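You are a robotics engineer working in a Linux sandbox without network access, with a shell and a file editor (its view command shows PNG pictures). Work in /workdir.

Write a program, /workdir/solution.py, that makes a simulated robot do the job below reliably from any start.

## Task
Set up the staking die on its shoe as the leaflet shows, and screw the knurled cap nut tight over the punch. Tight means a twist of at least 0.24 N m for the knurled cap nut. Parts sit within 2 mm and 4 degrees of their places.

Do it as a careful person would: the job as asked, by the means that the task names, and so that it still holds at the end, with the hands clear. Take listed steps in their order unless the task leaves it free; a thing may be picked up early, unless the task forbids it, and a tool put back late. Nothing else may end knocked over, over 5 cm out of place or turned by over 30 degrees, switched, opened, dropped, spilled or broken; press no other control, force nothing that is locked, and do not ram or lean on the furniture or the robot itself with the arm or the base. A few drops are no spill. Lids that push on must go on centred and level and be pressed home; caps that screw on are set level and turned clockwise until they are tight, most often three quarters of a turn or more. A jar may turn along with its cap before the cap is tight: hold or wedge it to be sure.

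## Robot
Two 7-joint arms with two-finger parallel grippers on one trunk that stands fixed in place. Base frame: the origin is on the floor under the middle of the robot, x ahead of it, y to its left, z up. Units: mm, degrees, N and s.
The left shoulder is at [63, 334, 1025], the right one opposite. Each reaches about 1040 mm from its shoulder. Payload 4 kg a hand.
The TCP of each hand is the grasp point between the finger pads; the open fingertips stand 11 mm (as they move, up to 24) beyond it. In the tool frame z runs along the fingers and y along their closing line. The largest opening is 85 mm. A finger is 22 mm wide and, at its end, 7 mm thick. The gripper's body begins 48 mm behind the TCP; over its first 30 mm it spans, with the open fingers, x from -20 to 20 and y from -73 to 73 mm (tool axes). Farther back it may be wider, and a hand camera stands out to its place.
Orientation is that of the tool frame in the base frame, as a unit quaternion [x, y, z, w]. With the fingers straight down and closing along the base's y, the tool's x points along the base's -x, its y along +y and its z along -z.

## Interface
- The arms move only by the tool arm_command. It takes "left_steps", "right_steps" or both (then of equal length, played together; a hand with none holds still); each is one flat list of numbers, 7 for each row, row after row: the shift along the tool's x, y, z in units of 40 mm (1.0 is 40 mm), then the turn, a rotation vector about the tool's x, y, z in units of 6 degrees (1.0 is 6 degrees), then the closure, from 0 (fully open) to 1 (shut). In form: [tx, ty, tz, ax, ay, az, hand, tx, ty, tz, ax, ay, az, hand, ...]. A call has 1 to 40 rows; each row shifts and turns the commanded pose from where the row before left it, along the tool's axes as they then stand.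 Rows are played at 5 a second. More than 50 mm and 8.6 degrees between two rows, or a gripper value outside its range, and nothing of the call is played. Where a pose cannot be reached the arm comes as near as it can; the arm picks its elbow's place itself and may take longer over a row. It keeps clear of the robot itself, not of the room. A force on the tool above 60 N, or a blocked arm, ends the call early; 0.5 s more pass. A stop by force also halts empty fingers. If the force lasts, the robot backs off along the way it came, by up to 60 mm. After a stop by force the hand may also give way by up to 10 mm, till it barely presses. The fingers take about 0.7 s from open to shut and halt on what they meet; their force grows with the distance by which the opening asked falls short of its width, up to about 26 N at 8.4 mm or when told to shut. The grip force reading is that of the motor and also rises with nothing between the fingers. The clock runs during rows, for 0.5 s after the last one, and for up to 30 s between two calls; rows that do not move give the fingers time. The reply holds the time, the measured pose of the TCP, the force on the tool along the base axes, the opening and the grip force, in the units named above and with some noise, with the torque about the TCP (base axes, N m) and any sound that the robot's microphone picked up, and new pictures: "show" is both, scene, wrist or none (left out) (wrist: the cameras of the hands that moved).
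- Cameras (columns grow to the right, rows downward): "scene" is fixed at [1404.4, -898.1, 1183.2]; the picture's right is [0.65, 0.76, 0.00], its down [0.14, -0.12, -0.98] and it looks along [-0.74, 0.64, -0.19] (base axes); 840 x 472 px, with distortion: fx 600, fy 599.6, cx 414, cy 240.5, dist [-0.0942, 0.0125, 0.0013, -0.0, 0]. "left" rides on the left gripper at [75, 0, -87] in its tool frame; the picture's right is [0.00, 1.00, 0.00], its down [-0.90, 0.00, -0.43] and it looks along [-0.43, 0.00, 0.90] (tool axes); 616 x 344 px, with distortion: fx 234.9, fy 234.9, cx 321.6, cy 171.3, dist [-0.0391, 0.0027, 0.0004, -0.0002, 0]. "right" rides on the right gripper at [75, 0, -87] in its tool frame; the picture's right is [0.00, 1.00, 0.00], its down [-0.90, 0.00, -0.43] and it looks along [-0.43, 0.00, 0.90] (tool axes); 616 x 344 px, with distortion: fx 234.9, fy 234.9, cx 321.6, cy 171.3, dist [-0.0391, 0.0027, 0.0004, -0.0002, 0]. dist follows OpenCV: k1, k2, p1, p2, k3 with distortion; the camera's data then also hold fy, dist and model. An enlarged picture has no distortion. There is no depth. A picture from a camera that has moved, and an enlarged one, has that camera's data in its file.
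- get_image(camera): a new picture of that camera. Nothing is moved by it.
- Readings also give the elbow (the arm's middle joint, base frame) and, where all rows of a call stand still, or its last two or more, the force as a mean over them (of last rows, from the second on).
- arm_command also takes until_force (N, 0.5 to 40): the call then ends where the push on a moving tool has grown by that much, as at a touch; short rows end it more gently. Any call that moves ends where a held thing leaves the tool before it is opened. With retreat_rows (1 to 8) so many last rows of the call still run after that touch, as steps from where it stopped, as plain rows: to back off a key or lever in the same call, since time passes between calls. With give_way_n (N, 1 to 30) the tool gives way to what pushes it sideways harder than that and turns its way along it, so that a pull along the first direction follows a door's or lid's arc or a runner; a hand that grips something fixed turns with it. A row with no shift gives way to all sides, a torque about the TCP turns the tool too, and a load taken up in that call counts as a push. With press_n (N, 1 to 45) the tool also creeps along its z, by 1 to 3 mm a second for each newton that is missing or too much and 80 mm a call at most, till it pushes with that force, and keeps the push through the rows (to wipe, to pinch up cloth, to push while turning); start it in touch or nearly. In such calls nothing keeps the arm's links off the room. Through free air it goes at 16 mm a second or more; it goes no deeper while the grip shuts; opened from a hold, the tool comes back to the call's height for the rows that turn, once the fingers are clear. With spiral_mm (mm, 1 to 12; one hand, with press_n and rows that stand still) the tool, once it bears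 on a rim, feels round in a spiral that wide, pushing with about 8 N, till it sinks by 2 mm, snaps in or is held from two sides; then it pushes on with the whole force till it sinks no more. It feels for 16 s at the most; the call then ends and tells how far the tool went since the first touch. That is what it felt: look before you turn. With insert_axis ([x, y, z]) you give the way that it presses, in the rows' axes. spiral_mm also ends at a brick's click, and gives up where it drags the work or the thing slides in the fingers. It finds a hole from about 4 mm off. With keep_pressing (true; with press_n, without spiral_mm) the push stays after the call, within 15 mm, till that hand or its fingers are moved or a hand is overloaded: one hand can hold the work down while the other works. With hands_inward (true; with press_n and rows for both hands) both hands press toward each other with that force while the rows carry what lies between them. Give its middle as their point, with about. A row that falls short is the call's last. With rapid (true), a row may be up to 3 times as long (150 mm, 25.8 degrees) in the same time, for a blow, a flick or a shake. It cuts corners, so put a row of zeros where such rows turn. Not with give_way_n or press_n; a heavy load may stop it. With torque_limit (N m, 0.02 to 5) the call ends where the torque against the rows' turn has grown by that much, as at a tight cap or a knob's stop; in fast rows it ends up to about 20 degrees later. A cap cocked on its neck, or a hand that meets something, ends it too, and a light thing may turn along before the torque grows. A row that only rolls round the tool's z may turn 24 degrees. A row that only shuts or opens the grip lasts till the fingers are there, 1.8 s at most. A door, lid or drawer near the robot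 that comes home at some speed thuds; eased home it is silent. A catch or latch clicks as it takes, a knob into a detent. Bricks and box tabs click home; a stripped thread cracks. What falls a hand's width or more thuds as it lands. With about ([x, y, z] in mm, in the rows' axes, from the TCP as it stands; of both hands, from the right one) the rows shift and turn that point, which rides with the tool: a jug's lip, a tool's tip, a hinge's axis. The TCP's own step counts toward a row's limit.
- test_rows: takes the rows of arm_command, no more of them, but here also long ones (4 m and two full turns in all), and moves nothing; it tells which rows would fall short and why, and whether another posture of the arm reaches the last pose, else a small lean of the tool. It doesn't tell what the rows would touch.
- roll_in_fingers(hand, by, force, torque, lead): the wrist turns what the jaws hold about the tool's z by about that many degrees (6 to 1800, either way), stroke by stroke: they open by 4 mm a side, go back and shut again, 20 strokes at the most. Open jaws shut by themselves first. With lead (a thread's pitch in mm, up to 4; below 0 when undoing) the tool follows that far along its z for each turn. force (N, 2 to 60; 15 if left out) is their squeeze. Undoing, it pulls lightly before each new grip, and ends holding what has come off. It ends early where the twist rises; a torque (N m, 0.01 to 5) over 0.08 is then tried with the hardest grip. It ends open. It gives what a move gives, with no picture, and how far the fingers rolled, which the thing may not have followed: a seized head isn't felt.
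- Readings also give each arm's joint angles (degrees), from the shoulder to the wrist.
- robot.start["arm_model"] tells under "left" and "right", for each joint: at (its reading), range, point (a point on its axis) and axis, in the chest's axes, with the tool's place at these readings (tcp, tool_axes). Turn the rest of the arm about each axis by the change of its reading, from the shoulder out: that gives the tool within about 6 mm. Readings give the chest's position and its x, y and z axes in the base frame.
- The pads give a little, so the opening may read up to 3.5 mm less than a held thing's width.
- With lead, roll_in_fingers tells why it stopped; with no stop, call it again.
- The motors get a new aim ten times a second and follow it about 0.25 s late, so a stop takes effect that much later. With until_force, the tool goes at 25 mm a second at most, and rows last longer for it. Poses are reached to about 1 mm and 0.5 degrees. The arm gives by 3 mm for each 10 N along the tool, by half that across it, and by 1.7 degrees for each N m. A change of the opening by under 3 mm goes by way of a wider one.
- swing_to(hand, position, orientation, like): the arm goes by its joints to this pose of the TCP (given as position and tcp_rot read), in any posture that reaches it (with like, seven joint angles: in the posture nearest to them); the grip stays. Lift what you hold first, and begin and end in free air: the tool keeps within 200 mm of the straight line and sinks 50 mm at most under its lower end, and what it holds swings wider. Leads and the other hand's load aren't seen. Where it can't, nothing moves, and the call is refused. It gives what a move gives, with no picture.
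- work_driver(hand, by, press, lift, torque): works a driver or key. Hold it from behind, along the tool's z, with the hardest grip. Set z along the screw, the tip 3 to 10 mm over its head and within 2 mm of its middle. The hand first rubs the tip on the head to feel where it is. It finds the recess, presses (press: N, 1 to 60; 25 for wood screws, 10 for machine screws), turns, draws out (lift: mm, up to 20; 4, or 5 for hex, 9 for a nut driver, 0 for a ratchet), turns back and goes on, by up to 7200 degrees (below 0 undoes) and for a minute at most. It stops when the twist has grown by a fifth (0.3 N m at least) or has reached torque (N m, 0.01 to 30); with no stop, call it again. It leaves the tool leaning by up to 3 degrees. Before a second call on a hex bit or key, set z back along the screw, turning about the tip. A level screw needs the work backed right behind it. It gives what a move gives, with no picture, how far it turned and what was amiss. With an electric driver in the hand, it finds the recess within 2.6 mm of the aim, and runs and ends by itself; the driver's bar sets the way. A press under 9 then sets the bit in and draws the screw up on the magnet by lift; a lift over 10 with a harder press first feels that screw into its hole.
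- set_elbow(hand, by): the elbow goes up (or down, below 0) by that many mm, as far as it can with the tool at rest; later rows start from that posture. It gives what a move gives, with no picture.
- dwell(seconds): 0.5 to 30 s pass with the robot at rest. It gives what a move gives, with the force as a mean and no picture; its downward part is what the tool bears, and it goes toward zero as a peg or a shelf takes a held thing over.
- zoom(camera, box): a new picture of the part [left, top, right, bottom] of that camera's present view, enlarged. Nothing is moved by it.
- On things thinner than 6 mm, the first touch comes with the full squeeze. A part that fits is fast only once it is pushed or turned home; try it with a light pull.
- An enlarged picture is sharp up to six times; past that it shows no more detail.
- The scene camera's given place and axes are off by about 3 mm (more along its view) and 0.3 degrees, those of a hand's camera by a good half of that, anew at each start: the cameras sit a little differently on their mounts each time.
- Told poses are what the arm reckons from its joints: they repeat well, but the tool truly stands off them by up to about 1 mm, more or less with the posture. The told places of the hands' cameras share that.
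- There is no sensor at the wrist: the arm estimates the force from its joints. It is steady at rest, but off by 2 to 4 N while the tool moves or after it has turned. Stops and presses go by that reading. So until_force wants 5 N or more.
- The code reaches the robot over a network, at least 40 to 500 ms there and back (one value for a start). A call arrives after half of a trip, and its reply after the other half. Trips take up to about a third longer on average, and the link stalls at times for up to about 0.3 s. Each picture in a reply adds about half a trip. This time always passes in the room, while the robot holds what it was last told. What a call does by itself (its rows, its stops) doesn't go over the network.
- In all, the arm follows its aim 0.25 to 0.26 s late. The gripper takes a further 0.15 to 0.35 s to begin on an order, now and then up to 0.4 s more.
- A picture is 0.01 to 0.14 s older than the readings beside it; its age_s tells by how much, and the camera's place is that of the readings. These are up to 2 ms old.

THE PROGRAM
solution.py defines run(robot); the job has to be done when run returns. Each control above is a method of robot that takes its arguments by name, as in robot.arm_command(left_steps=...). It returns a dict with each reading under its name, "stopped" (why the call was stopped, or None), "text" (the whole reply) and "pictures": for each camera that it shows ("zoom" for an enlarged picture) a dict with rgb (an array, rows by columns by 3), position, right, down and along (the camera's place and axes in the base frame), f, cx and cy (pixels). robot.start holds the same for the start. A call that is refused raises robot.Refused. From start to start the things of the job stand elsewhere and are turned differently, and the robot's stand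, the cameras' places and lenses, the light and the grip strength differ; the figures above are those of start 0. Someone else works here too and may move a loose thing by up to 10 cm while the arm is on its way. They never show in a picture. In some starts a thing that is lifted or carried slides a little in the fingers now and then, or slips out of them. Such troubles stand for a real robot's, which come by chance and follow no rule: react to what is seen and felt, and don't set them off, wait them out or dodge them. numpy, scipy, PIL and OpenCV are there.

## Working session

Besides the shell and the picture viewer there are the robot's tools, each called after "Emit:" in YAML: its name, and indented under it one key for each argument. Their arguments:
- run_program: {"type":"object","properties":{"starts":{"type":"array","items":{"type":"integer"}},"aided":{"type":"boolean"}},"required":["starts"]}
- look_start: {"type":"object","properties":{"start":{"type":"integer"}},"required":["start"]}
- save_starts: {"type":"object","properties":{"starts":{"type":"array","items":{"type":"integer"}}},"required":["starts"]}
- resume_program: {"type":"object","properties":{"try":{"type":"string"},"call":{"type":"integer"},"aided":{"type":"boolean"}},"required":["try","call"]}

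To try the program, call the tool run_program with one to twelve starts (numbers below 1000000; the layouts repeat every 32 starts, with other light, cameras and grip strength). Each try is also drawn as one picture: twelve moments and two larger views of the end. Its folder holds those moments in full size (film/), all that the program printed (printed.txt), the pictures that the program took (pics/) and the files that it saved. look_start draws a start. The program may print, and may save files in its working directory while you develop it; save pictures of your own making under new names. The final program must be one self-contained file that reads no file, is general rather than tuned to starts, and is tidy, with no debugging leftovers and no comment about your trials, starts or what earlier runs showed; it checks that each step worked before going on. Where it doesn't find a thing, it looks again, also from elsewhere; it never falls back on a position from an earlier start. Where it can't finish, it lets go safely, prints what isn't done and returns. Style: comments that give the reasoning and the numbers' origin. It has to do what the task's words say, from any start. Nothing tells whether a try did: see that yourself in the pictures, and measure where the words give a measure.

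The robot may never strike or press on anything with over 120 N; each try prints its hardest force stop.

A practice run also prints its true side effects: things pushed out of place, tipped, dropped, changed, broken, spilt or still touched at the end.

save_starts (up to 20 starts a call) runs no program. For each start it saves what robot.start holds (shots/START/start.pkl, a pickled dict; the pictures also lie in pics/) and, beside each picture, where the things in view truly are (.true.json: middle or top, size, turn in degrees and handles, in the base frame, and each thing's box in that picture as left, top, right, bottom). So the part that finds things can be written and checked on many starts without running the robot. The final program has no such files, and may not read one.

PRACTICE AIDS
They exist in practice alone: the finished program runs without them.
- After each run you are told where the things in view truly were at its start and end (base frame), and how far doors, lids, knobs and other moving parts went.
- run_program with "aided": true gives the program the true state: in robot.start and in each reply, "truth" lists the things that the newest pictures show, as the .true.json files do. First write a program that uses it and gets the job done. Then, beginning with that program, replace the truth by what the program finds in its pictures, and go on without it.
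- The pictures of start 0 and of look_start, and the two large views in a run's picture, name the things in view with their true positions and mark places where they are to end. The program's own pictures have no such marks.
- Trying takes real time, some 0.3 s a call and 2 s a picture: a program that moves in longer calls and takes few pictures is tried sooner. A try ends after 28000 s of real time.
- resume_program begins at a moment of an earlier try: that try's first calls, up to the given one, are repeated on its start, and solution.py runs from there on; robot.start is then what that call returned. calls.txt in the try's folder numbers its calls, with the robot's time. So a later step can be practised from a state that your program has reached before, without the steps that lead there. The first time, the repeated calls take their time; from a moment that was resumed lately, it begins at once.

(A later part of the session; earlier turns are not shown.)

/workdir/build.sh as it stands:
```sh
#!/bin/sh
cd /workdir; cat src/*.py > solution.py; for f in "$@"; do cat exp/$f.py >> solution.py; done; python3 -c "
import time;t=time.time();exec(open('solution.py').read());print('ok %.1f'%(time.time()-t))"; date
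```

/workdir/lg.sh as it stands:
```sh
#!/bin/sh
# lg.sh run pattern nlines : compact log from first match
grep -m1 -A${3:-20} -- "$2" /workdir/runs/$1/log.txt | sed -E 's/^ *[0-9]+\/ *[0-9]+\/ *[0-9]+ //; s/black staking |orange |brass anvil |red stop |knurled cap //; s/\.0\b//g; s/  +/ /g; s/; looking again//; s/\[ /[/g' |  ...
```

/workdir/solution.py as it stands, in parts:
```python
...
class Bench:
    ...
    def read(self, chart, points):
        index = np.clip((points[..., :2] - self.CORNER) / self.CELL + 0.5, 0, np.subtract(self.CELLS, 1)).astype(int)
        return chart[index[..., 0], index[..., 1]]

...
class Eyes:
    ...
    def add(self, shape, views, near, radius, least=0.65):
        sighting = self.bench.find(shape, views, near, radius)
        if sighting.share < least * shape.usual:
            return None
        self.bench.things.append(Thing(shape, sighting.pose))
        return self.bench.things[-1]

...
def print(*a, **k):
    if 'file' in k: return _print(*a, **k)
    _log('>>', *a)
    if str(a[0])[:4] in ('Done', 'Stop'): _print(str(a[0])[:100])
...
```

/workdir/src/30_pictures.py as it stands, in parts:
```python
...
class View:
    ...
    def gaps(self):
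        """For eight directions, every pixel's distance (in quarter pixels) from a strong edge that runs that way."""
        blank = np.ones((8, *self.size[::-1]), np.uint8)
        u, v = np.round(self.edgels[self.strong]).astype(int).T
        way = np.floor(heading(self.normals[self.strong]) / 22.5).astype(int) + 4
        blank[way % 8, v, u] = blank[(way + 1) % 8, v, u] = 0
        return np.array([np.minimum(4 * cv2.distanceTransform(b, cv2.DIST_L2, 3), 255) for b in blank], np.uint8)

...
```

```bash
cd /workdir && cat src/80_eyes.py src/85_wrench.py
```

```text
# ---------------------------------------------------------------------------
# Looking
# ---------------------------------------------------------------------------

def slanted(azimuth, tilt):
    return (turn(Z, azimuth) @ turn(Y, tilt))[..., :3, 2]


class Eyes:
    """Points the hands' cameras, and keeps the bench's things up to date."""

    def __init__(self, arms, bench):
        self.arms, self.bench = arms, bench
        self.shoe, self.settled = None, []  # and the parts that have been seen in their places on it

    def look(self, points, far, toward, arms, skip=(), avoid=(), wrist=None):
        """Bring a camera about `far` mm from the points, on the side `toward` but not on those in `avoid`."""
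        middle = points.mean(0)
        farther, azimuth, tilt = grid([1, 1.3, 1.7, 2.3], np.arange(0, 360, 30), [8, 20, 32, 45]).T
        ways = slanted(azimuth, tilt)
        eyes = middle + (far * farther)[:, None] * ways
        hidden = np.zeros(len(eyes) * len(points), bool)
        for thing in self.bench.others(*skip):
            hidden |= thing.hides(np.tile(points, (len(eyes), 1)), np.repeat(eyes, len(points), 0))
        cost = angle(ways, toward) / 12 + 2.5 * farther + 5 * hidden.reshape(len(eyes), -1).mean(1)
        for way in avoid:
            cost += np.maximum(35 - angle(ways, way), 0) / 3
        tools = (shift(eyes) @ pointing(ways))[:, None] @ turn(Z, np.arange(0, 360, 30)) @ turn(X, 180) @ inverse(SIGHT)
        tools, cost = tools.reshape(-1, 4, 4), np.repeat(cost, 12)
        hand = np.vstack([finger_balls(85, fingertip(85))[::3], BODY_BALLS])
        choices = []
        for batch in np.array_split(np.argsort(cost), 8):
            if choices and cost[batch[0]] + 1.5 > min(choice[0] for choice in choices):
                break
            batch = batch[self.bench.room(carry_balls(tools[batch], hand)) > 24]
            for arm in arms if len(batch) else []:
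                postures, strain = arm.stances(tools[batch])
                total = cost[batch] + strain + np.abs(postures - arm.joints).max(1) / 70 + 1.5 * arm.parked
                if wrist is not None:
                    total += np.abs(postures[:, 6] - wrist) / 20
                choices += [(total[i], arm, tools[batch[i]], postures[i]) for i in np.flatnonzero(np.isfinite(total))]
        choices.sort(key=lambda choice: choice[0])
        for _, arm, tool, posture in choices[:12:3] + choices[12:200:25]:
            with suppress(NoWay):
                arm.other.park()
                arm.travel(tool, posture)
                if arm.width < 80:
                    arm.grip(85)
                return arm
        raise Mishap("no camera can be brought to see it")

    def sweep(self):
        """Views of all within reach, from four places of each hand above everything on the bench."""
        views = []
        for station in range(4):
            for arm in sorted(self.arms, key=lambda arm: arm.outward * arm.pose[1, 3]):
                lens = shift([380 + 110 * station, 160 * arm.outward, 1190]) @ turn(Y, -8 - 9 * station) @ turn(X, 180)
                with suppress(Mishap):
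                    arm.travel(lens @ inverse(LENS))
                views += [arm.zoom([left, 45, left + 257, 188]) for left in (70, 316)]
        for arm in self.arms:
            arm.park()
        return views

    def add(self, shape, views, near, radius, least=0.65):
        sighting = self.bench.find(shape, views, near, radius)
        if sighting.share < least * shape.usual:
            return None
        self.bench.things.append(Thing(shape, sighting.pose))
        return self.bench.things[-1]

    def survey(self, shapes):
        """Find the bench, the leaflet, the shoe and the racks, and roughly the loose parts."""
        bench, views, ceiling = self.bench, [], self.bench.level
        for _ in range(3):
            bench.level, bench.things = ceiling, []
            views += self.sweep()
            bench.level = bench_height(views)
            ahead = np.array([600, 0, bench.level])
            leaflet = self.add(LEAFLET, views, ahead, 700)
            self.shoe = self.add(SHOE, views, ahead, 500)
            if leaflet and self.shoe:
                break
        if not self.shoe:
            raise Stuck("the shoe is nowhere to be seen")
        bench.level = self.shoe.pose[2, 3]
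        if leaflet:  # on its side the bench meets a wall, 440 mm from the shoe
            back = self.shoe.pose[:3, 1] * np.sign(self.shoe.pose[:3, 1] @ (leaflet.centre - self.shoe.centre))
            bench.walls = [(back, self.shoe.centre @ back + 435)]
        self.calibrate(views)
        for shape in (PEG_RACK, RIB_RACK):  # they flank the shoe, a hand's width from its ends
            for _ in range(3):
                if self.add(shape, views, self.shoe.centre, 220):
                    break
                views += self.sweep()
        for shape in sorted(shapes, key=lambda shape: shape.round):
            self.add(shape, views, self.shoe.centre, 420, least=0.5)
        bench.chart(views)

    def calibrate(self, views):
        """Find how the cameras sit: the shoe must show in one place however the hands turn round it."""
        corners, close = carry(self.shoe.pose, SHOE.corners), []
        for arm in self.arms:
            home = heading(arm.kinematics.shoulder - self.shoe.centre)
            for aside, tilt, wrist in ((80, 42, -120), (0, 42, 0), (-80, 42, 120)):
                with suppress(Mishap):
                    self.look(corners, 260, slanted(home + aside, tilt), [arm], [self.shoe], wrist=wrist)
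                    close.append(arm.picture(carry(self.shoe.pose, SHOE.rims[::20, :3]), 5))
        far = [view for view in views if view.frames(self.shoe.centre, 0)]
        sighting = fit(SHOE, self.shoe.pose, close + far, self.bench.others(self.shoe), 5, 0.5,
                       leeway=LEVEL, mounts=[arm.mount for arm in self.arms])
        self.shoe.pose, self.bench.level = sighting.pose, sighting.pose[2, 3]

    def drift(self, view, part):
        """How the die, as far as it is built, shows moved in a view; a part on it shows moved by as much."""
        if np.linalg.norm((part.centre - self.shoe.centre)[:2]) > 80:
            return np.eye(4)
        built, back = [self.shoe, *self.settled], inverse(self.shoe.pose)
        sweeps = [sweep.moved((back @ thing.pose)[:3, 3]) for thing in built for sweep in thing.shape.sweeps]
        view.strengths *= ~view.explained(part, 2.5)  # or its edges would pass for the die's
        sighting = fit(Shape("die", *sweeps, usual=0.5, **dict.fromkeys(TINTS, 1)), self.shoe.pose, [view],
                       self.bench.others(*built), 3, 0.1, (0.15, 0.15, 0.4, 3, 3, 3), size_known=0.05)
        moved = np.linalg.norm(SHOE.centre(sighting.pose) - self.shoe.centre)
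        return sighting.pose @ back if sighting.merit > 120 and moved < 5 else np.eye(4)

    def inspect(self, part, strictness=1.0):
        """Look closely at a part from two sides and put its pose right; False if it isn't there."""
        shape, centre, close, wide = part.shape, part.centre, [], []
        nearest = min((arm.kinematics.shoulder - centre for arm in self.arms), key=np.linalg.norm)
        lying = shape.round and abs(part.pose[2, 2]) < 0.7  # then look at both of its ends
        across = heading(part.pose[:3, 2]) if lying else heading(nearest) + RANDOM.uniform(70, 110)
        for azimuth in (across, across + 180):
            arm = self.look(carry(part.pose, shape.balls[::6, :3]), 210, slanted(azimuth, 28), self.arms, [part],
                            [view.eye - centre for view in close])
            close.append(arm.picture(carry(part.pose, shape.corners), 12))
            wide.append(arm.picture(centre[None], 110))
            close[-1].told = inverse(self.drift(wide[-1], part)) @ close[-1].told
        sighting = self.bench.find(shape, close, centre, 12 + shape.size.max() / 4, [part], part.pose)
        found = sighting.share > 0.36 * strictness and sighting.merit > 100 * strictness
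        if found:
            above = shape.lowest(sighting.pose) - self.bench.level
            part.pose = shift(-above * (above < 3) * Z) @ sighting.pose  # all but on the bench is on it
        else:
            self.bench.lose(part)
        self.bench.chart(wide)
        return found

    def check_load(self, arm):
        """See how the part sits in the fingers: it can have slid along the pads and turned about the closing line."""
        part, shape = arm.load, arm.load.shape
        view = arm.picture(carry(arm.pose @ arm.held, shape.corners), 10)
        pinch = arm.pose @ shift((fingertip(arm.span) - 5) * Z)

        def slid(by):
            return pinch @ shift(by * [1, 0, 1]) @ turn(Y, by[:, 1]) @ inverse(pinch) @ part.pose

        guesses = RANDOM.normal(0, [4, 12, 4], (8, 500, 3)) * np.linspace(0.3, 1.4, 8)[:, None, None]
        for blur in (2, 1.2, 0.7, 0.5):
            scores = likeness(shape, slid(guesses.reshape(-1, 3)), [view], blur)
            best = guesses[np.arange(8), scores.reshape(8, -1).argmax(1)]
            guesses = RANDOM.normal(best[:, None], [blur, 2 * blur, blur], (8, 100, 3))
        sighting = max((fit(shape, T, [view], self.bench.others(part), 1.2, 0.1, (0.5, 20, 0.5, 10, 1, 10),
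                            arm.pose[:3, :3], size_known=0.05) for T in (part.pose, *slid(best))),
                       key=lambda s: s.merit)
        if sighting.share > 0.75 * shape.usual:
            part.pose, arm.held = sighting.pose, inverse(arm.pose) @ sighting.pose

    def views_round(self, centre):
        """Two views of the bench round a point."""
        patch, views = np.append(centre[:2], self.bench.level + 15) + grid([-70, 0, 70], [-70, 0, 70], [0]), []
        for azimuth in RANDOM.uniform(0, 360) + np.array([0, 180]):
            arm = self.look(patch, 340, slanted(azimuth, 22), self.arms, avoid=[view.eye - centre for view in views])
            views.append(arm.picture(patch, 50))
        return views

    def candidates(self, shape, place):
        """Where a part may be: where it was, in its place if it fell there, near by, or anywhere on the bench."""
        bench = self.bench
        if shape not in bench.lost_at:
            yield from [thing for thing in bench.others(*self.settled) if thing.shape is shape][-1:]
        if shape in bench.lost_at:
            centre = bench.lost_at[shape]
            if np.linalg.norm((centre - shape.centre(place))[:2]) < 20:
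                bench.things.append(Thing(shape, place))
                yield bench.things[-1]
            yield self.add(shape, self.views_round(centre), centre, 260, least=0.5)
        yield self.add(shape, self.sweep(), self.shoe.centre, 520, least=0.45)
        for centre in carry(self.shoe.pose, grid([0, -200, 200], [-100, 100], [0])):
            yield self.add(shape, self.views_round(centre), centre, 260, least=0.5)

    def locate(self, shape, place):
        """A part of this shape that is not among the settled ones, freshly and closely seen."""
        for strictness in (1, 1, 0.7):
            for part in self.candidates(shape, place):
                if part and self.inspect(part, strictness):
                    self.bench.lost_at.pop(shape, None)
                    return part
        raise Stuck(f"the {shape.name} is nowhere to be seen")


# ---------------------------------------------------------------------------
# Turning the nut
# ---------------------------------------------------------------------------

TIGHT = 0.24  # N m, from the task
PITCH, NUT_START, NUT_HOME = 1.5, 84, 78  # the thread, and the nut's height on the shoe before and after its four turns


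class Wrench:
    """A hand that turns the nut from above, stroke by stroke; it goes to the nut as it is made."""

    STROKE = 240  # degrees; leaves the last joint 55 to spare each way
    OPEN = 48  # 6 mm clear of the knurl on each side

    def __init__(self, arms, shoe, nut):
        self.axis, self.nut = shoe.pose, nut
        self.height = np.clip((inverse(self.axis) @ nut.pose)[2, 3], NUT_HOME, NUT_START)
        yaws, choices = np.arange(0, 360, 10.0), []
        for arm in arms:
            tools = self.grasp(self.height, yaws)
            postures, costs = arm.stances(tools, backed_off(tools))
            costs += np.abs(postures[:, 6]) / 20 + np.abs(postures[:, 3] - 75) / 20
            choices.append((costs.min(), arm, yaws[costs.argmin()]))
        _, self.arm, self.middle = min(choices, key=lambda choice: choice[0])
        self.yaw = self.middle + self.STROKE / 2
        self.arm.other.park()
        self.arm.travel(backed_off(self.grasp(self.height, self.yaw)))
        self.arm.grip(self.OPEN)
        if self.arm.creep(self.grasp(self.height, self.yaw)) > 3:
            raise Mishap("the fingers don't get round it")

    def grasp(self, height, yaw):
        """The tool's pose with the fingertips 5 mm above the rim of a nut at this height."""
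        return self.axis @ shift(np.multiply.outer(height + 5 + fingertip(NUT_WIDTH), Z)) @ turn(Z, yaw) @ turn(X, 180)

    def roll(self, by, lead=0.0):
        """Turn the hand, clockwise below zero, following a thread of this lead as far as the thread goes."""
        turns = np.linspace(0, by, int(abs(by) / 8) + 2)[1:]
        heights = np.clip(self.height + lead * turns / 360, NUT_HOME, NUT_START)
        # The nut draws the hand a little aside. Steering against that would build up a side load that binds the thread.
        aside = self.arm.pose @ inverse(self.grasp(self.height, self.yaw))
        self.arm.play(aside @ self.grasp(heights, self.yaw + turns))
        self.yaw, self.height = self.yaw + by, heights[-1]
        self.nut.pose = self.axis @ shift(self.height * Z)

    def stroke(self, by):
        self.arm.grip(self.OPEN)
        self.roll(self.middle - np.sign(by) * self.STROKE / 2 - self.yaw)
        self.arm.line(self.grasp(self.height, self.yaw))
        if not self.arm.pinch(NUT_WIDTH):
            self.leave()
            raise Mishap("it is not between the fingers")
        self.roll(by, PITCH)

    def moments(self, count):
        """The torque about the nut's axis after each of so many clockwise steps of a degree."""
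        readings = []
        for _ in range(count):
            self.roll(-1)
            readings.append(self.arm.moment[2])
        return readings

    def screw_on(self):
        """Run the nut down and turn on till the pads slip; gives the twist that the nut stood up to.

        The torque reading is noisy by 0.05 N m and off by up to 0.3 with the
        posture. So it is averaged over small steps, and what it reads when the
        open hand turns on is taken off.
        """
        for _ in range(round((self.height - NUT_HOME) / PITCH * 360 / self.STROKE)):
            self.stroke(-self.STROKE)
        twist = 0.0
        for tried in range(6):
            self.stroke(42 - self.STROKE)
            held = np.convolve(self.moments(30), np.ones(6) / 6, "valid").max()
            self.arm.grip(self.OPEN)
            twist = max(twist, held - np.mean(self.moments(12)))
            if tried and twist > 1.25 * TIGHT:  # the first such stroke may only just have reached the seat
                break
        self.leave()
        return twist

    def screw_off(self):
        """Turn the nut back till it lies loose on the thread's start again."""
        for _ in range(round((NUT_START - self.height) / PITCH * 360 / self.STROKE) + 2):
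            self.stroke(self.STROKE)
        self.leave()

    def leave(self):
        self.arm.grip(self.OPEN)
        self.arm.line(backed_off(self.arm.pose), 15)
```

```bash
cd /workdir && cat src/90_job.py
```

```text
# ---------------------------------------------------------------------------
# The job
# ---------------------------------------------------------------------------

# The leaflet's steps. place: in the shoe's frame. rise: from how high the part goes straight down, which is 8 mm
# more than it slides in. early: the pads are wider than the punch's head, so it slides its last mm by itself.
Step = namedtuple("Step", "shape place rise early", defaults=[0])
STEPS = [Step(BUSH, (0, 0, 8.5), 20), Step(NEST, (0, 0, 20), 20),
         Step(COLLAR, (62, 0, 20), 80), Step(COLLAR, (-62, 0, 20), 80), Step(PLATE, (0, 0, 60), 40),
         Step(PUNCH, (0, 0, 36), 52, early=8), Step(NUT, (0, 0, NUT_START), 24)]
PULL = 20  # N, the most that a part is pulled with; several times the weight of any


def misfit(shape, T, place):
    """Shift (mm, in base axes) and turn (degrees) by which a pose is off a place."""
    goal = nearest_twin(shape, place, T)
    return shape.centre(T) - shape.centre(goal), np.linalg.norm(turn_vector(goal, T))


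def nearest_twin(shape, place, T):
    """The pose that fits like `place` and is turned the least from T."""
    places = twins(shape, place)
    best = places[np.einsum("nij,ij->n", places[:, :3, :3], T[:3, :3]).argmax()]
    return pose((pointing(best[:3, 2], T[:3, 2]) @ T)[:3, :3], best[:3, 3]) if shape.round else best


class Job:
    def __init__(self, robot):
        # Until the bench has been seen, the hands keep above the height of the shoulders.
        self.bench = Bench(robot.start["chest position"][2] - 15)
        self.arms = [Arm(robot, side, self.bench) for side in ("left", "right")]
        self.arms[0].other, self.arms[1].other = self.arms[::-1]
        self.eyes = Eyes(self.arms, self.bench)
        self.settled = self.eyes.settled

    def install(self, step):
        """Move a part till the pictures show it in its place."""
        shape, place = step.shape, self.eyes.shoe.pose @ shift(step.place)
        for _ in range(14):
            try:
                part = self.eyes.locate(shape, place)
                off, tilt = misfit(shape, part.pose, place)
                sunk = np.clip(off[2], NUT_HOME - NUT_START, 0) * Z * (shape is NUT)
                if np.linalg.norm(off - sunk) < 2.2 and tilt < (6 if shape.round else 2):
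                    self.settled.append(part)
                    part.pose = shift(sunk) @ place
                    return
                move, station = self.plan(part, Site(self.arms, part, shift(step.early * Z) @ place, step.rise))
                self.pick(part, move)
                if station:
                    self.put(move.arm, station.pose, LIFT)
                else:
                    self.put(move.arm, place, step.rise + step.early, step.early)
            except Mishap as mishap:
                print(f"{shape.name}: {mishap}; looking again")
                self.free_hands()
        raise Stuck(f"the {shape.name} would not go into its place")

    def plan(self, part, goal):
        """A grasp, and the station on the bench at which to change grasps if none serves all the way to the goal."""
        start = Site(self.arms, part, part.pose)
        move = best_move(start, goal)
        best, plan = move.cost, (move, None)
        for tried, lie in enumerate(self.stations(part)):
            if best < 6 + tried / 2:
                break
            station = Site(self.arms, part, lie)
            move = best_move(start, station, best)
            if move.arm:
                # A part that lies upside down takes a further stop; the more upright this one, the better.
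                further = 15 - 5 * lie[2, 2]
                cost = move.cost + min(best_move(station, goal, further).cost, further) + 1
                if cost < best:
                    best, plan = cost, (move, station)
        if np.isinf(best):
            self.nudge(part)
            raise Mishap("it was hemmed in and has been pushed aside")
        return plan

    def nudge(self, part):
        """Push a part out into the open with the shut fingers, by its side or by a hole in it."""
        bench, shape, size, hand = self.bench, part.shape, part.shape.size.max(), hand_balls(0)
        along = heading(self.eyes.shoe.pose[:3, 0])  # the lanes between the shoe and the racks run square to it
        azimuth, yaw, far, *spot = grid(np.arange(0, 360, 30), np.arange(0, 360, 90), [50, 100],
                                        -np.arange(0, size / 2 + 25, 4), [0, -size / 5, size / 5], [4.5, 10, 15.5]).T
        ahead = shift([*part.centre[:2], shape.lowest(part.pose) + fingertip(0)]) @ turn(Z, azimuth + along)
        tools, ways = ahead @ shift(np.transpose(spot)) @ turn(Z, yaw) @ turn(X, 180), far[:, None] * ahead[:, :3, 0]
        fingers = carry_balls(inverse(part.pose) @ shift([0 * ways, 10 * unit(ways)]) @ tools, hand[:PAD_BALLS])
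        before, soon = (shape.distance(fingers[..., :3]) - fingers[..., 3]).min(-1)
        good = (before > 1) & (soon < -2)
        for by in (*np.linspace(0, ways, 6), 20 * Z, 45 * Z):
            good[good] = bench.room(carry_balls((shift(by) @ tools)[good], hand), [part]) > 1
        if not good.any():
            raise Mishap("the fingers find no room to take or push it")
        tools, ways = tools[good], ways[good]
        track = np.hstack([carry(shift(share * ways) @ part.pose, shape.balls[:, :3]) for share in (0.3, 0.7, 1)])
        crowding = np.exp(-bench.read(bench.clearing(part), track) / 12).mean(1)
        cost = RANDOM.normal(50 * crowding + np.abs(spot[1][good]) / 8)  # by chance, a second push goes another way
        postures, strains = zip(*[arm.stances(tools, backed_off(tools), shift(ways) @ tools) for arm in self.arms])
        hand, best = divmod((cost + strains).argmin(), len(cost))
        arm = self.arms[hand]
        arm.other.park()
        arm.travel(backed_off(tools[best]), postures[hand][best])
        arm.grip(0)
        if arm.creep(tools[best]) < 2.5:
            arm.creep(shift(ways[best]) @ tools[best])
            arm.line(shift(-2 * unit(ways[best])) @ arm.pose)
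        arm.line(backed_off(arm.pose), 10)

    def stations(self, part):
        """Poses in which to lay a part down on bare bench, with room round it and within easy reach."""
        bench, shape = self.bench, part.shape
        clearing = bench.clearing(part)
        points, room = as_balls(bench.cells, bench.level), clearing.ravel()
        far = np.min([np.linalg.norm(bench.cells - arm.kinematics.shoulder[:2], axis=1) for arm in self.arms], 0)
        worth = np.minimum(room, 45 + shape.size.max() / 3) + np.minimum(bench.inland.ravel(), 120) / 6
        worth -= np.maximum(far - 560, 0) / 6
        worth[room < shape.size[1] / 2 + 20] = -np.inf
        for _ in range(3):
            spot = points[worth.argmax()]
            if np.isinf(worth.max()):
                return
            for rest in sorted(np.unique(shape.rests, axis=0), key=lambda rest: -rest[2, 2]):
                if rest[2, 2] > -0.5 and abs(rest[2, 1]) < 0.5:
                    for yaw in np.arange(0, 360 if rest[2, 2] < 0.5 else 1 if shape.round else 180, 45):
                        T = turn(Z, 3 * yaw) @ rest
                        T = shift(spot - [*shape.centre(T)[:2], shape.lowest(T)]) @ T
                        if bench.read(clearing, carry(T, shape.balls[:, :3])).min() > 6:
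                            yield T
            worth[np.linalg.norm(points - spot, axis=1) < 120] = -np.inf

    def opening(self, part, tool, width):
        """The widest opening round a part that keeps the fingers clear."""
        for gap in (8, 6, 4.5):
            fingers = carry_balls(between(backed_off(tool), tool, 12), finger_balls(width + 2 * gap, fingertip(width)))
            least = carry_balls(tool, finger_balls(width + 2 * LEAST_GAP, fingertip(width)))
            if self.bench.room(fingers, [part]).min() > min(self.bench.room(least, [part]) - 0.3, 4):
                return width + 2 * gap
        return width + 2 * LEAST_GAP

    def pick(self, part, move):
        arm, shape, width = move.arm, part.shape, move.width
        before = backed_off(move.tool)
        self.bench.tried.append(move.tool)
        arm.other.park()
        arm.travel(before, move.posture)
        arm.grip(self.opening(part, move.tool, width))
        # It may have been moved meanwhile.
        view = arm.picture(carry(part.pose, shape.corners), 8)
        sighting = fit(shape, part.pose, [view], self.bench.others(part), leeway=(0.3, 0.3, 0.3, 3, 3, 0.2))
        moved = shape.centre(sighting.pose) - part.centre
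        if sighting.share < 0.45 * shape.usual or np.linalg.norm(moved) > 4:
            raise Mishap("it is not where it was")
        tool, part.pose = shift(moved) @ move.tool, shift(moved) @ part.pose
        opened = arm.width
        if arm.creep(tool) > 3 or not arm.pinch(width):
            arm.grip(opened)
            arm.line(before)
            raise Mishap("the fingers did not get hold of it")
        arm.take(part, width)
        lifts = shift(np.outer(np.arange(LIFT, 100, 10), Z))  # further if it is still on a pillar or in a hole
        free = self.bench.room(carry_balls(lifts @ part.pose, shape.balls), [part]) > 7
        if arm.creep(lifts[free.argmax()] @ tool, 5, PULL) > 10:
            self.let_go(arm)
            raise Mishap("it does not come free")

    def bring_over(self, arm, target, rise, early):
        """Carry the held part to above a target pose, turned so that the hand has room to go down."""
        grip = Grips(inverse(arm.held)[None], [arm.span], [0])
        for short in early + np.array([0, 2, 5]):
            site = Site([arm], arm.load, shift(short * Z) @ target, rise - short, grip)
            site.work_out(np.array([0]))
            costs = site.costs[0, 0] + np.abs(site.postures[0, 0] - arm.joints).max(1) / 250
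            for twin in np.argsort(costs)[:min(np.isfinite(costs).sum(), 4)]:
                with suppress(NoWay):
                    return arm.travel(shift(site.rise * Z) @ site.tools[0, twin], site.postures[0, 0, twin])
        raise Mishap("it can't be put there as it is held")

    def put(self, arm, target, rise, early=0):
        """Lower the held part on to a target pose, as far as the hand has room, and let go."""
        part, shape = arm.load, arm.load.shape
        self.bring_over(arm, target, rise, early)
        for tried in range(5):
            above, end = self.line_up(arm, target, rise, early)
            aside = shift(0.8 * np.sqrt(tried) * slanted(137.5 * tried, 90))  # each new try a little to another side
            arm.line(aside @ above, 10)
            arm.creep(aside @ end)
            # If it stops short, it is lifted for another try; if it is wedged, it is let go to settle by itself.
            if (arm.pose - above)[2, 3] + rise < early + 4 or arm.creep(aside @ above, 5, PULL) > 5:
                self.let_go(arm)
                part.pose = nearest_twin(shape, target, part.pose)
                return
        raise Mishap("it does not slide into its place")

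    def line_up(self, arm, target, rise, early):
        """Bring the held part over the target as the hand's camera sees both; gives the tool's way down."""
        part, shape = arm.load, arm.load.shape
        for _ in range(4):
            self.eyes.check_load(arm)
            drift = self.eyes.drift(arm.picture(carry(self.eyes.shoe.pose, SHOE.corners), 0), part)
            tool = drift @ nearest_twin(shape, target, part.pose) @ inverse(arm.held)
            above, ends = shift(rise * Z) @ tool, shift(np.outer(np.arange(-1.5, early + 4), Z)) @ tool
            hand = np.vstack([hand_balls(arm.span), hand_balls(arm.span, LEAST_GAP)])
            ends = ends[self.bench.room(carry_balls(ends, hand), [part]) > -1]
            if not len(ends) or not arm.can_reach(above):
                raise Mishap("it has slid too far in the fingers")
            if np.abs(carry(above @ arm.held, shape.corners) - carry(part.pose, shape.corners)).max() < 4:
                break
            arm.line(above, 10)
        return above, ends[0]

    def let_go(self, arm):
        part, arm.load = arm.load, None
        arm.grip(self.opening(part, arm.pose, arm.span))
        arm.line(backed_off(arm.pose), 15)

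    def free_hands(self):
        """Open a hand that lost its part; lay down a held one, in a proper lie if it can be, else as it is held."""
        for arm in self.arms:
            lies = list(self.stations(arm.load)) if arm.load else []
            for lie in lies[::len(lies) // 3 + 1]:
                way = arm.load.shape.centre(lie) - arm.load.centre
                lies.append(shift([*way[:2], self.bench.level - arm.load.shape.lowest(arm.load.pose)]) @ arm.load.pose)
            for lie in lies:
                with suppress(Mishap):
                    if arm.load:
                        self.put(arm, lie, LIFT)
            with suppress(Mishap):
                if arm.load:  # as a last resort, on whatever is under it
                    arm.creep(shift((self.bench.level - arm.pose[2, 3]) * Z) @ arm.pose)
                    self.let_go(arm)
            with suppress(Mishap):
                if arm.closure == 1 and not arm.load:
                    arm.grip(arm.width + 2 * LEAST_GAP)

    def tighten(self, step):
        """Screw the nut down till it is both tight and home; gives the twist."""
        for _ in range(4):
            twist = 0.0
            try:
                twist = Wrench(self.arms, self.eyes.shoe, self.settled[-1]).screw_on()
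            except Mishap as mishap:
                print(f"{NUT.name}: {mishap}; looking again")
                self.free_hands()
            self.settled.pop()
            self.install(step)
            if (inverse(self.eyes.shoe.pose) @ self.settled[-1].pose)[2, 3] > NUT_HOME + 2:
                with suppress(Mishap):  # it jammed or did not take: let it find the thread's start anew
                    Wrench(self.arms, self.eyes.shoe, self.settled[-1]).screw_off()
            elif twist >= TIGHT:
                return twist
        raise Stuck("the cap nut would not tighten")


def run(robot):
    job = Job(robot)
    try:
        job.eyes.survey([step.shape for step in STEPS])
        for step in STEPS:
            job.install(step)
        twist = job.tighten(STEPS[-1])
        print(f"Done: the die is set up, and the cap nut is home and stands a twist of {twist:.2f} N m.")
    except (Stuck, Mishap) as trouble:
        missing = [step.shape.name for step in STEPS[len(job.settled):]]
        print(f"Stopped, as {trouble}. Not done: {', '.join(missing + ['tightening the cap nut'])}.")
        job.free_hands()
    for arm in job.arms:
        with suppress(Mishap):
            arm.park()
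```

```bash
cd /workdir && cat ed.py && python3 - <<'EOF'
import re
p='src/30_pictures.py'
s=open(p).read()
old="        return np.array([np.minimum(4 * cv2.distanceTransform(b, cv2.DIST_L2, 3), 255) for b in blank], np.uint8)"
new="        return np.array([4 * np.minimum(cv2.distanceTransform(b, cv2.DIST_L2, 3), 63.75) for b in blank], np.uint8)"
assert old in s
open(p,'w').write(s.replace(old,new))
EOF
./build.sh; awk 'length>120{print FILENAME": "FNR}' src/*.py; python3 -m pyflakes solution.py 2>&1 | head; python3 - <<'EOF'
import ast,re,collections
src=open('/workdir/solution.py').read()
t=ast.parse(src)
names=collections.Counter(re.findall(r'[A-Za-z_][A-Za-z_0-9]*',src))
defs=set()
for n in ast.walk(t):
    if isinstance(n,(ast.FunctionDef,ast.ClassDef)): defs.add(n.name)
    elif isinstance(n,ast.Name) and isinstance(n.ctx,ast.Store): defs.add(n.id)
    elif isinstance(n,ast.Attribute) and isinstance(n.ctx,ast.Store): defs.add(n.attr)
    elif isinstance(n,ast.arg): defs.add(n.arg)
loads=collections.Counter()
for n in ast.walk(t):
    if isinstance(n,ast.Name) and isinstance(n.ctx,ast.Load): loads[n.id]+=1
    elif isinstance(n,ast.Attribute) and isinstance(n.ctx,ast.Load): loads[n.attr]+=1
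print([d for d in defs if not loads[d]])
# unused locals / args per function
for f in ast.walk(t):
    if isinstance(f,ast.FunctionDef):
        st={n.id for n in ast.walk(f) if isinstance(n,ast.Name) and isinstance(n.ctx,ast.Store)}|{a.arg for a in f.args.args+f.args.kwonlyargs}
        ld={n.id for n in ast.walk(f) if isinstance(n,ast.Name) and isinstance(n.ctx,ast.Load)}
        if st-ld-{'_','self'}: print(f.name,st-ld)
EOF
head -12 solution.py; wc solution.py
```

```text
def sub(path, old, new, count=1):
    s = open('/workdir/' + path).read()
    assert s.count(old) >= 1, ('missing', path, old[:60])
    assert count == 0 or s.count(old) == count, ('count', s.count(old), path, old[:60])
    open('/workdir/' + path, 'w').write(s.replace(old, new))
def cut(path, start, end, new=''):
    s = open('/workdir/' + path).read()
    a = s.index(start); b = s.index(end, a) if end else len(s)
    open('/workdir/' + path, 'w').write(s[:a] + new + s[b:])
ok 0.5
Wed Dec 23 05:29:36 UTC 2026
python3.13: No module named pyflakes
['_', '__init__']
from collections import namedtuple
from contextlib import suppress
from functools import cached_property

import cv2
import numpy as np
from scipy import ndimage
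from scipy.linalg import block_diag
from scipy.spatial import cKDTree
from scipy.spatial.transform import Rotation

# ---------------------------------------------------------------------------
 1813 11725 96157 solution.py
```

```bash
cd /workdir && ./lg.sh 040_start438 "hemmed" 3 200; echo; grep -n -E "plan|inspect|>>|find" runs/040_start438/log.txt | sed -E 's/ *[0-9]+\/ *[0-9]+\/ *[0-9]+ //; s/black staking |orange |brass anvil |red stop |knurled cap //; s/\.0\b//g; s/  +/ /g' | cut -c1-190 | sed -n 12,60p
```

```text
c106 >> nest plate: it was hemmed in and has been pushed aside
c116 inspect nest plate False [354.7 -81.3 755.9] y-0 t17.8 0.08/-69 0.07/-76 [([441, -110, 751], 7)]
c122 add nest plate [440.6 -110.5 750.8] y-27 t6.7 0.64/837 0.64/834
c130 inspect nest plate True [440.7 -110.5 752.8] y153 t7.1 0.73/928 0.71/907 [([441, -110, 751], 7)]

39:c163 plan left cost 2.6 w56 lean 10 th 7 
45:c191 inspect nest plate True [564.6 104.4 768.1] y-180 t0.1 0.75/928 0.75/928 [([565, 105, 768], 0)]
46:c199 inspect collar True [539.6 236.6 760. ] y119 t0.1 0.61/421 0.59/404 [([616, 6, 760], 0), ([540, 237, 760], 0)]
47:c199 plan left cost 0.3 w28 lean 7 th 8 
48:c207 >> collar: the fingers did not get hold of it; looking again
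49:c216 inspect collar False [539.6 237.1 760. ] y119 t0.1 0.00/-97 0.00/-98 [([616, 6, 760], 0), ([582, 193, 760], 0)]
51:c230 inspect collar True [581.5 192.9 760. ] y-179 t0.1 0.64/449 0.63/440 [([616, 6, 760], 0), ([582, 193, 760], 0)]
52:c230 plan left cost 0.3 w28 lean 0 th 0 
58:c254 inspect collar True [626.6 104.9 780.3] y-137 t0 0.66/376 0.65/374 [([616, 6, 760], 0), ([627, 105, 780], 0)]
59:c262 inspect collar True [615.6 5.7 760. ] y145 t0 0.61/423 0.61/423 [([616, 6, 760], 0), ([627, 105, 780], 0)]
60:c262 plan right cost 0.3 w28 lean 0 th 0 
66:c287 inspect collar True [503.2 105.1 780.3] y-104 t0.1 0.72/411 0.72/410 [([503, 105, 780], 0), ([627, 105, 780], 0)]
67:c295 inspect punch plate True [421.5 141.3 766.6] y-143 t14 0.81/1273 0.81/1270 [([422, 141, 767], 14)]
68:c295 plan left cost 1.1 w52 lean 14 th 0 
71:c305 >> punch plate: it slipped out of the fingers; looking again
73:c321 inspect punch plate True [422.9 141.1 766.3] y-141 t12.6 0.74/1247 0.74/1247 [([423, 141, 767], 13)]
74:c321 plan right cost 2.9 w52 lean 11 th 7 
80:c348 inspect punch plate True [564.8 104.5 814.5] y0 t0.6 0.83/1293 0.83/1291 [([565, 105, 814], 0)]
81:c356 inspect punch True [629.2 -82.2 747. ] y-26 t84.5 0.58/258 0.58/256 [([630, -82, 747], 84)]
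82:c356 plan right cost 0.9 w18 lean 2 th 82 
89:c384 inspect punch True [565. 104. 807.6] y89 t0.2 0.67/185 0.67/184 [([565, 104, 807], 0)]
90:c393 inspect nut True [821.5 158.4 752.7] y-92 t0.7 0.45/215 0.41/192 [([822, 159, 752], 0)]
91:c393 plan left cost 0.9 w36 lean 15 th 15 
97:c419 inspect nut True [564.5 104.6 837. ] y-150 t0.5 0.59/313 0.59/310 [([565, 105, 836], 0)]
105:c562 inspect nut True [564.5 104.7 831. ] y-19 t0.5 0.62/333 0.61/328 [([565, 105, 830], 0)]
106:c562 >> Done: the die is set up, and the cap nut is home and stands a twist of 0.51 N m.
```

View /workdir/runs/040_start438/film.png

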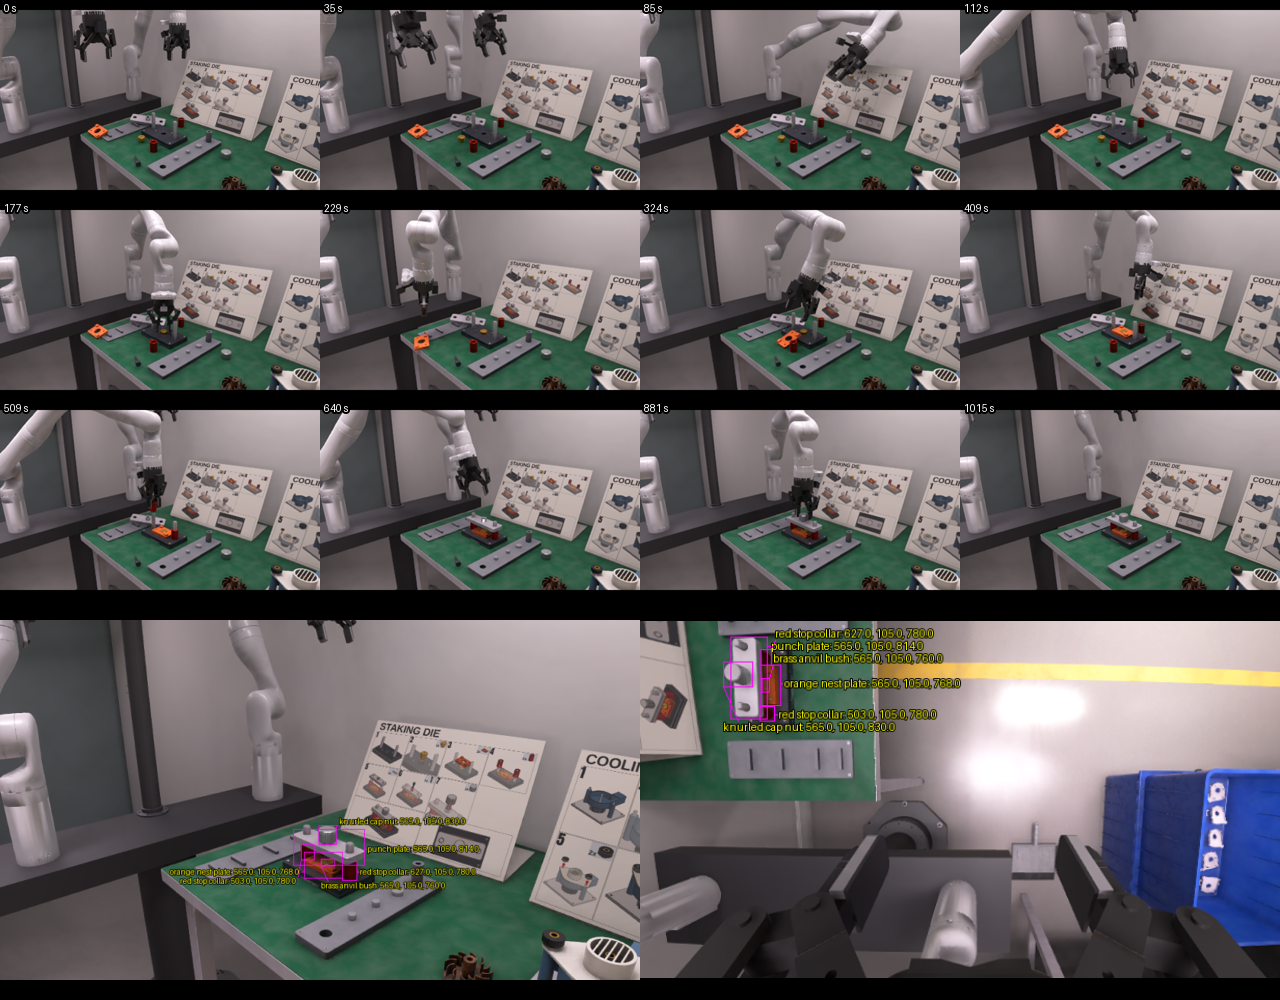

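```bash
cd /workdir && cat > src/00_about.py <<'EOF'
"""Sets up the staking die on its shoe and screws the cap nut tight.

The hands' cameras survey the bench; things are found by fitting models of
their edges to the pictures. Then, in the leaflet's order, each part goes
through one loop: look at it closely; if it sits in its place, go on to the
next; if not, choose a grasp that serves both where it lies and where it goes
(or a stop on the bench at which to change grasps), move it, and look again.
A part that slips, falls or is moved is thus simply found anew. Last, the nut
is run down its thread and the twist that it stands is measured.
"""

EOF
./build.sh; head -25 solution.py; grep -n -i -E "truth|open\(|pickle|debug|start [0-9]|trial|earlier run" solution.py; cp solution.py final_v1.py
```

```text
ok 0.5
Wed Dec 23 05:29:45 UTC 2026
"""Sets up the staking die on its shoe and screws the cap nut tight.

The hands' cameras survey the bench; things are found by fitting models of
their edges to the pictures. Then, in the leaflet's order, each part goes
through one loop: look at it closely; if it sits in its place, go on to the
next; if not, choose a grasp that serves both where it lies and where it goes
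(or a stop on the bench at which to change grasps), move it, and look again.
A part that slips, falls or is moved is thus simply found anew. Last, the nut
is run down its thread and the twist that it stands is measured.
"""

from collections import namedtuple
from contextlib import suppress
from functools import cached_property

import cv2
import numpy as np
from scipy import ndimage
from scipy.linalg import block_diag
from scipy.spatial import cKDTree
from scipy.spatial.transform import Rotation

# ---------------------------------------------------------------------------
# Geometry. Poses are 4x4 matrices (or stacks of them); mm and degrees.
# ---------------------------------------------------------------------------
```

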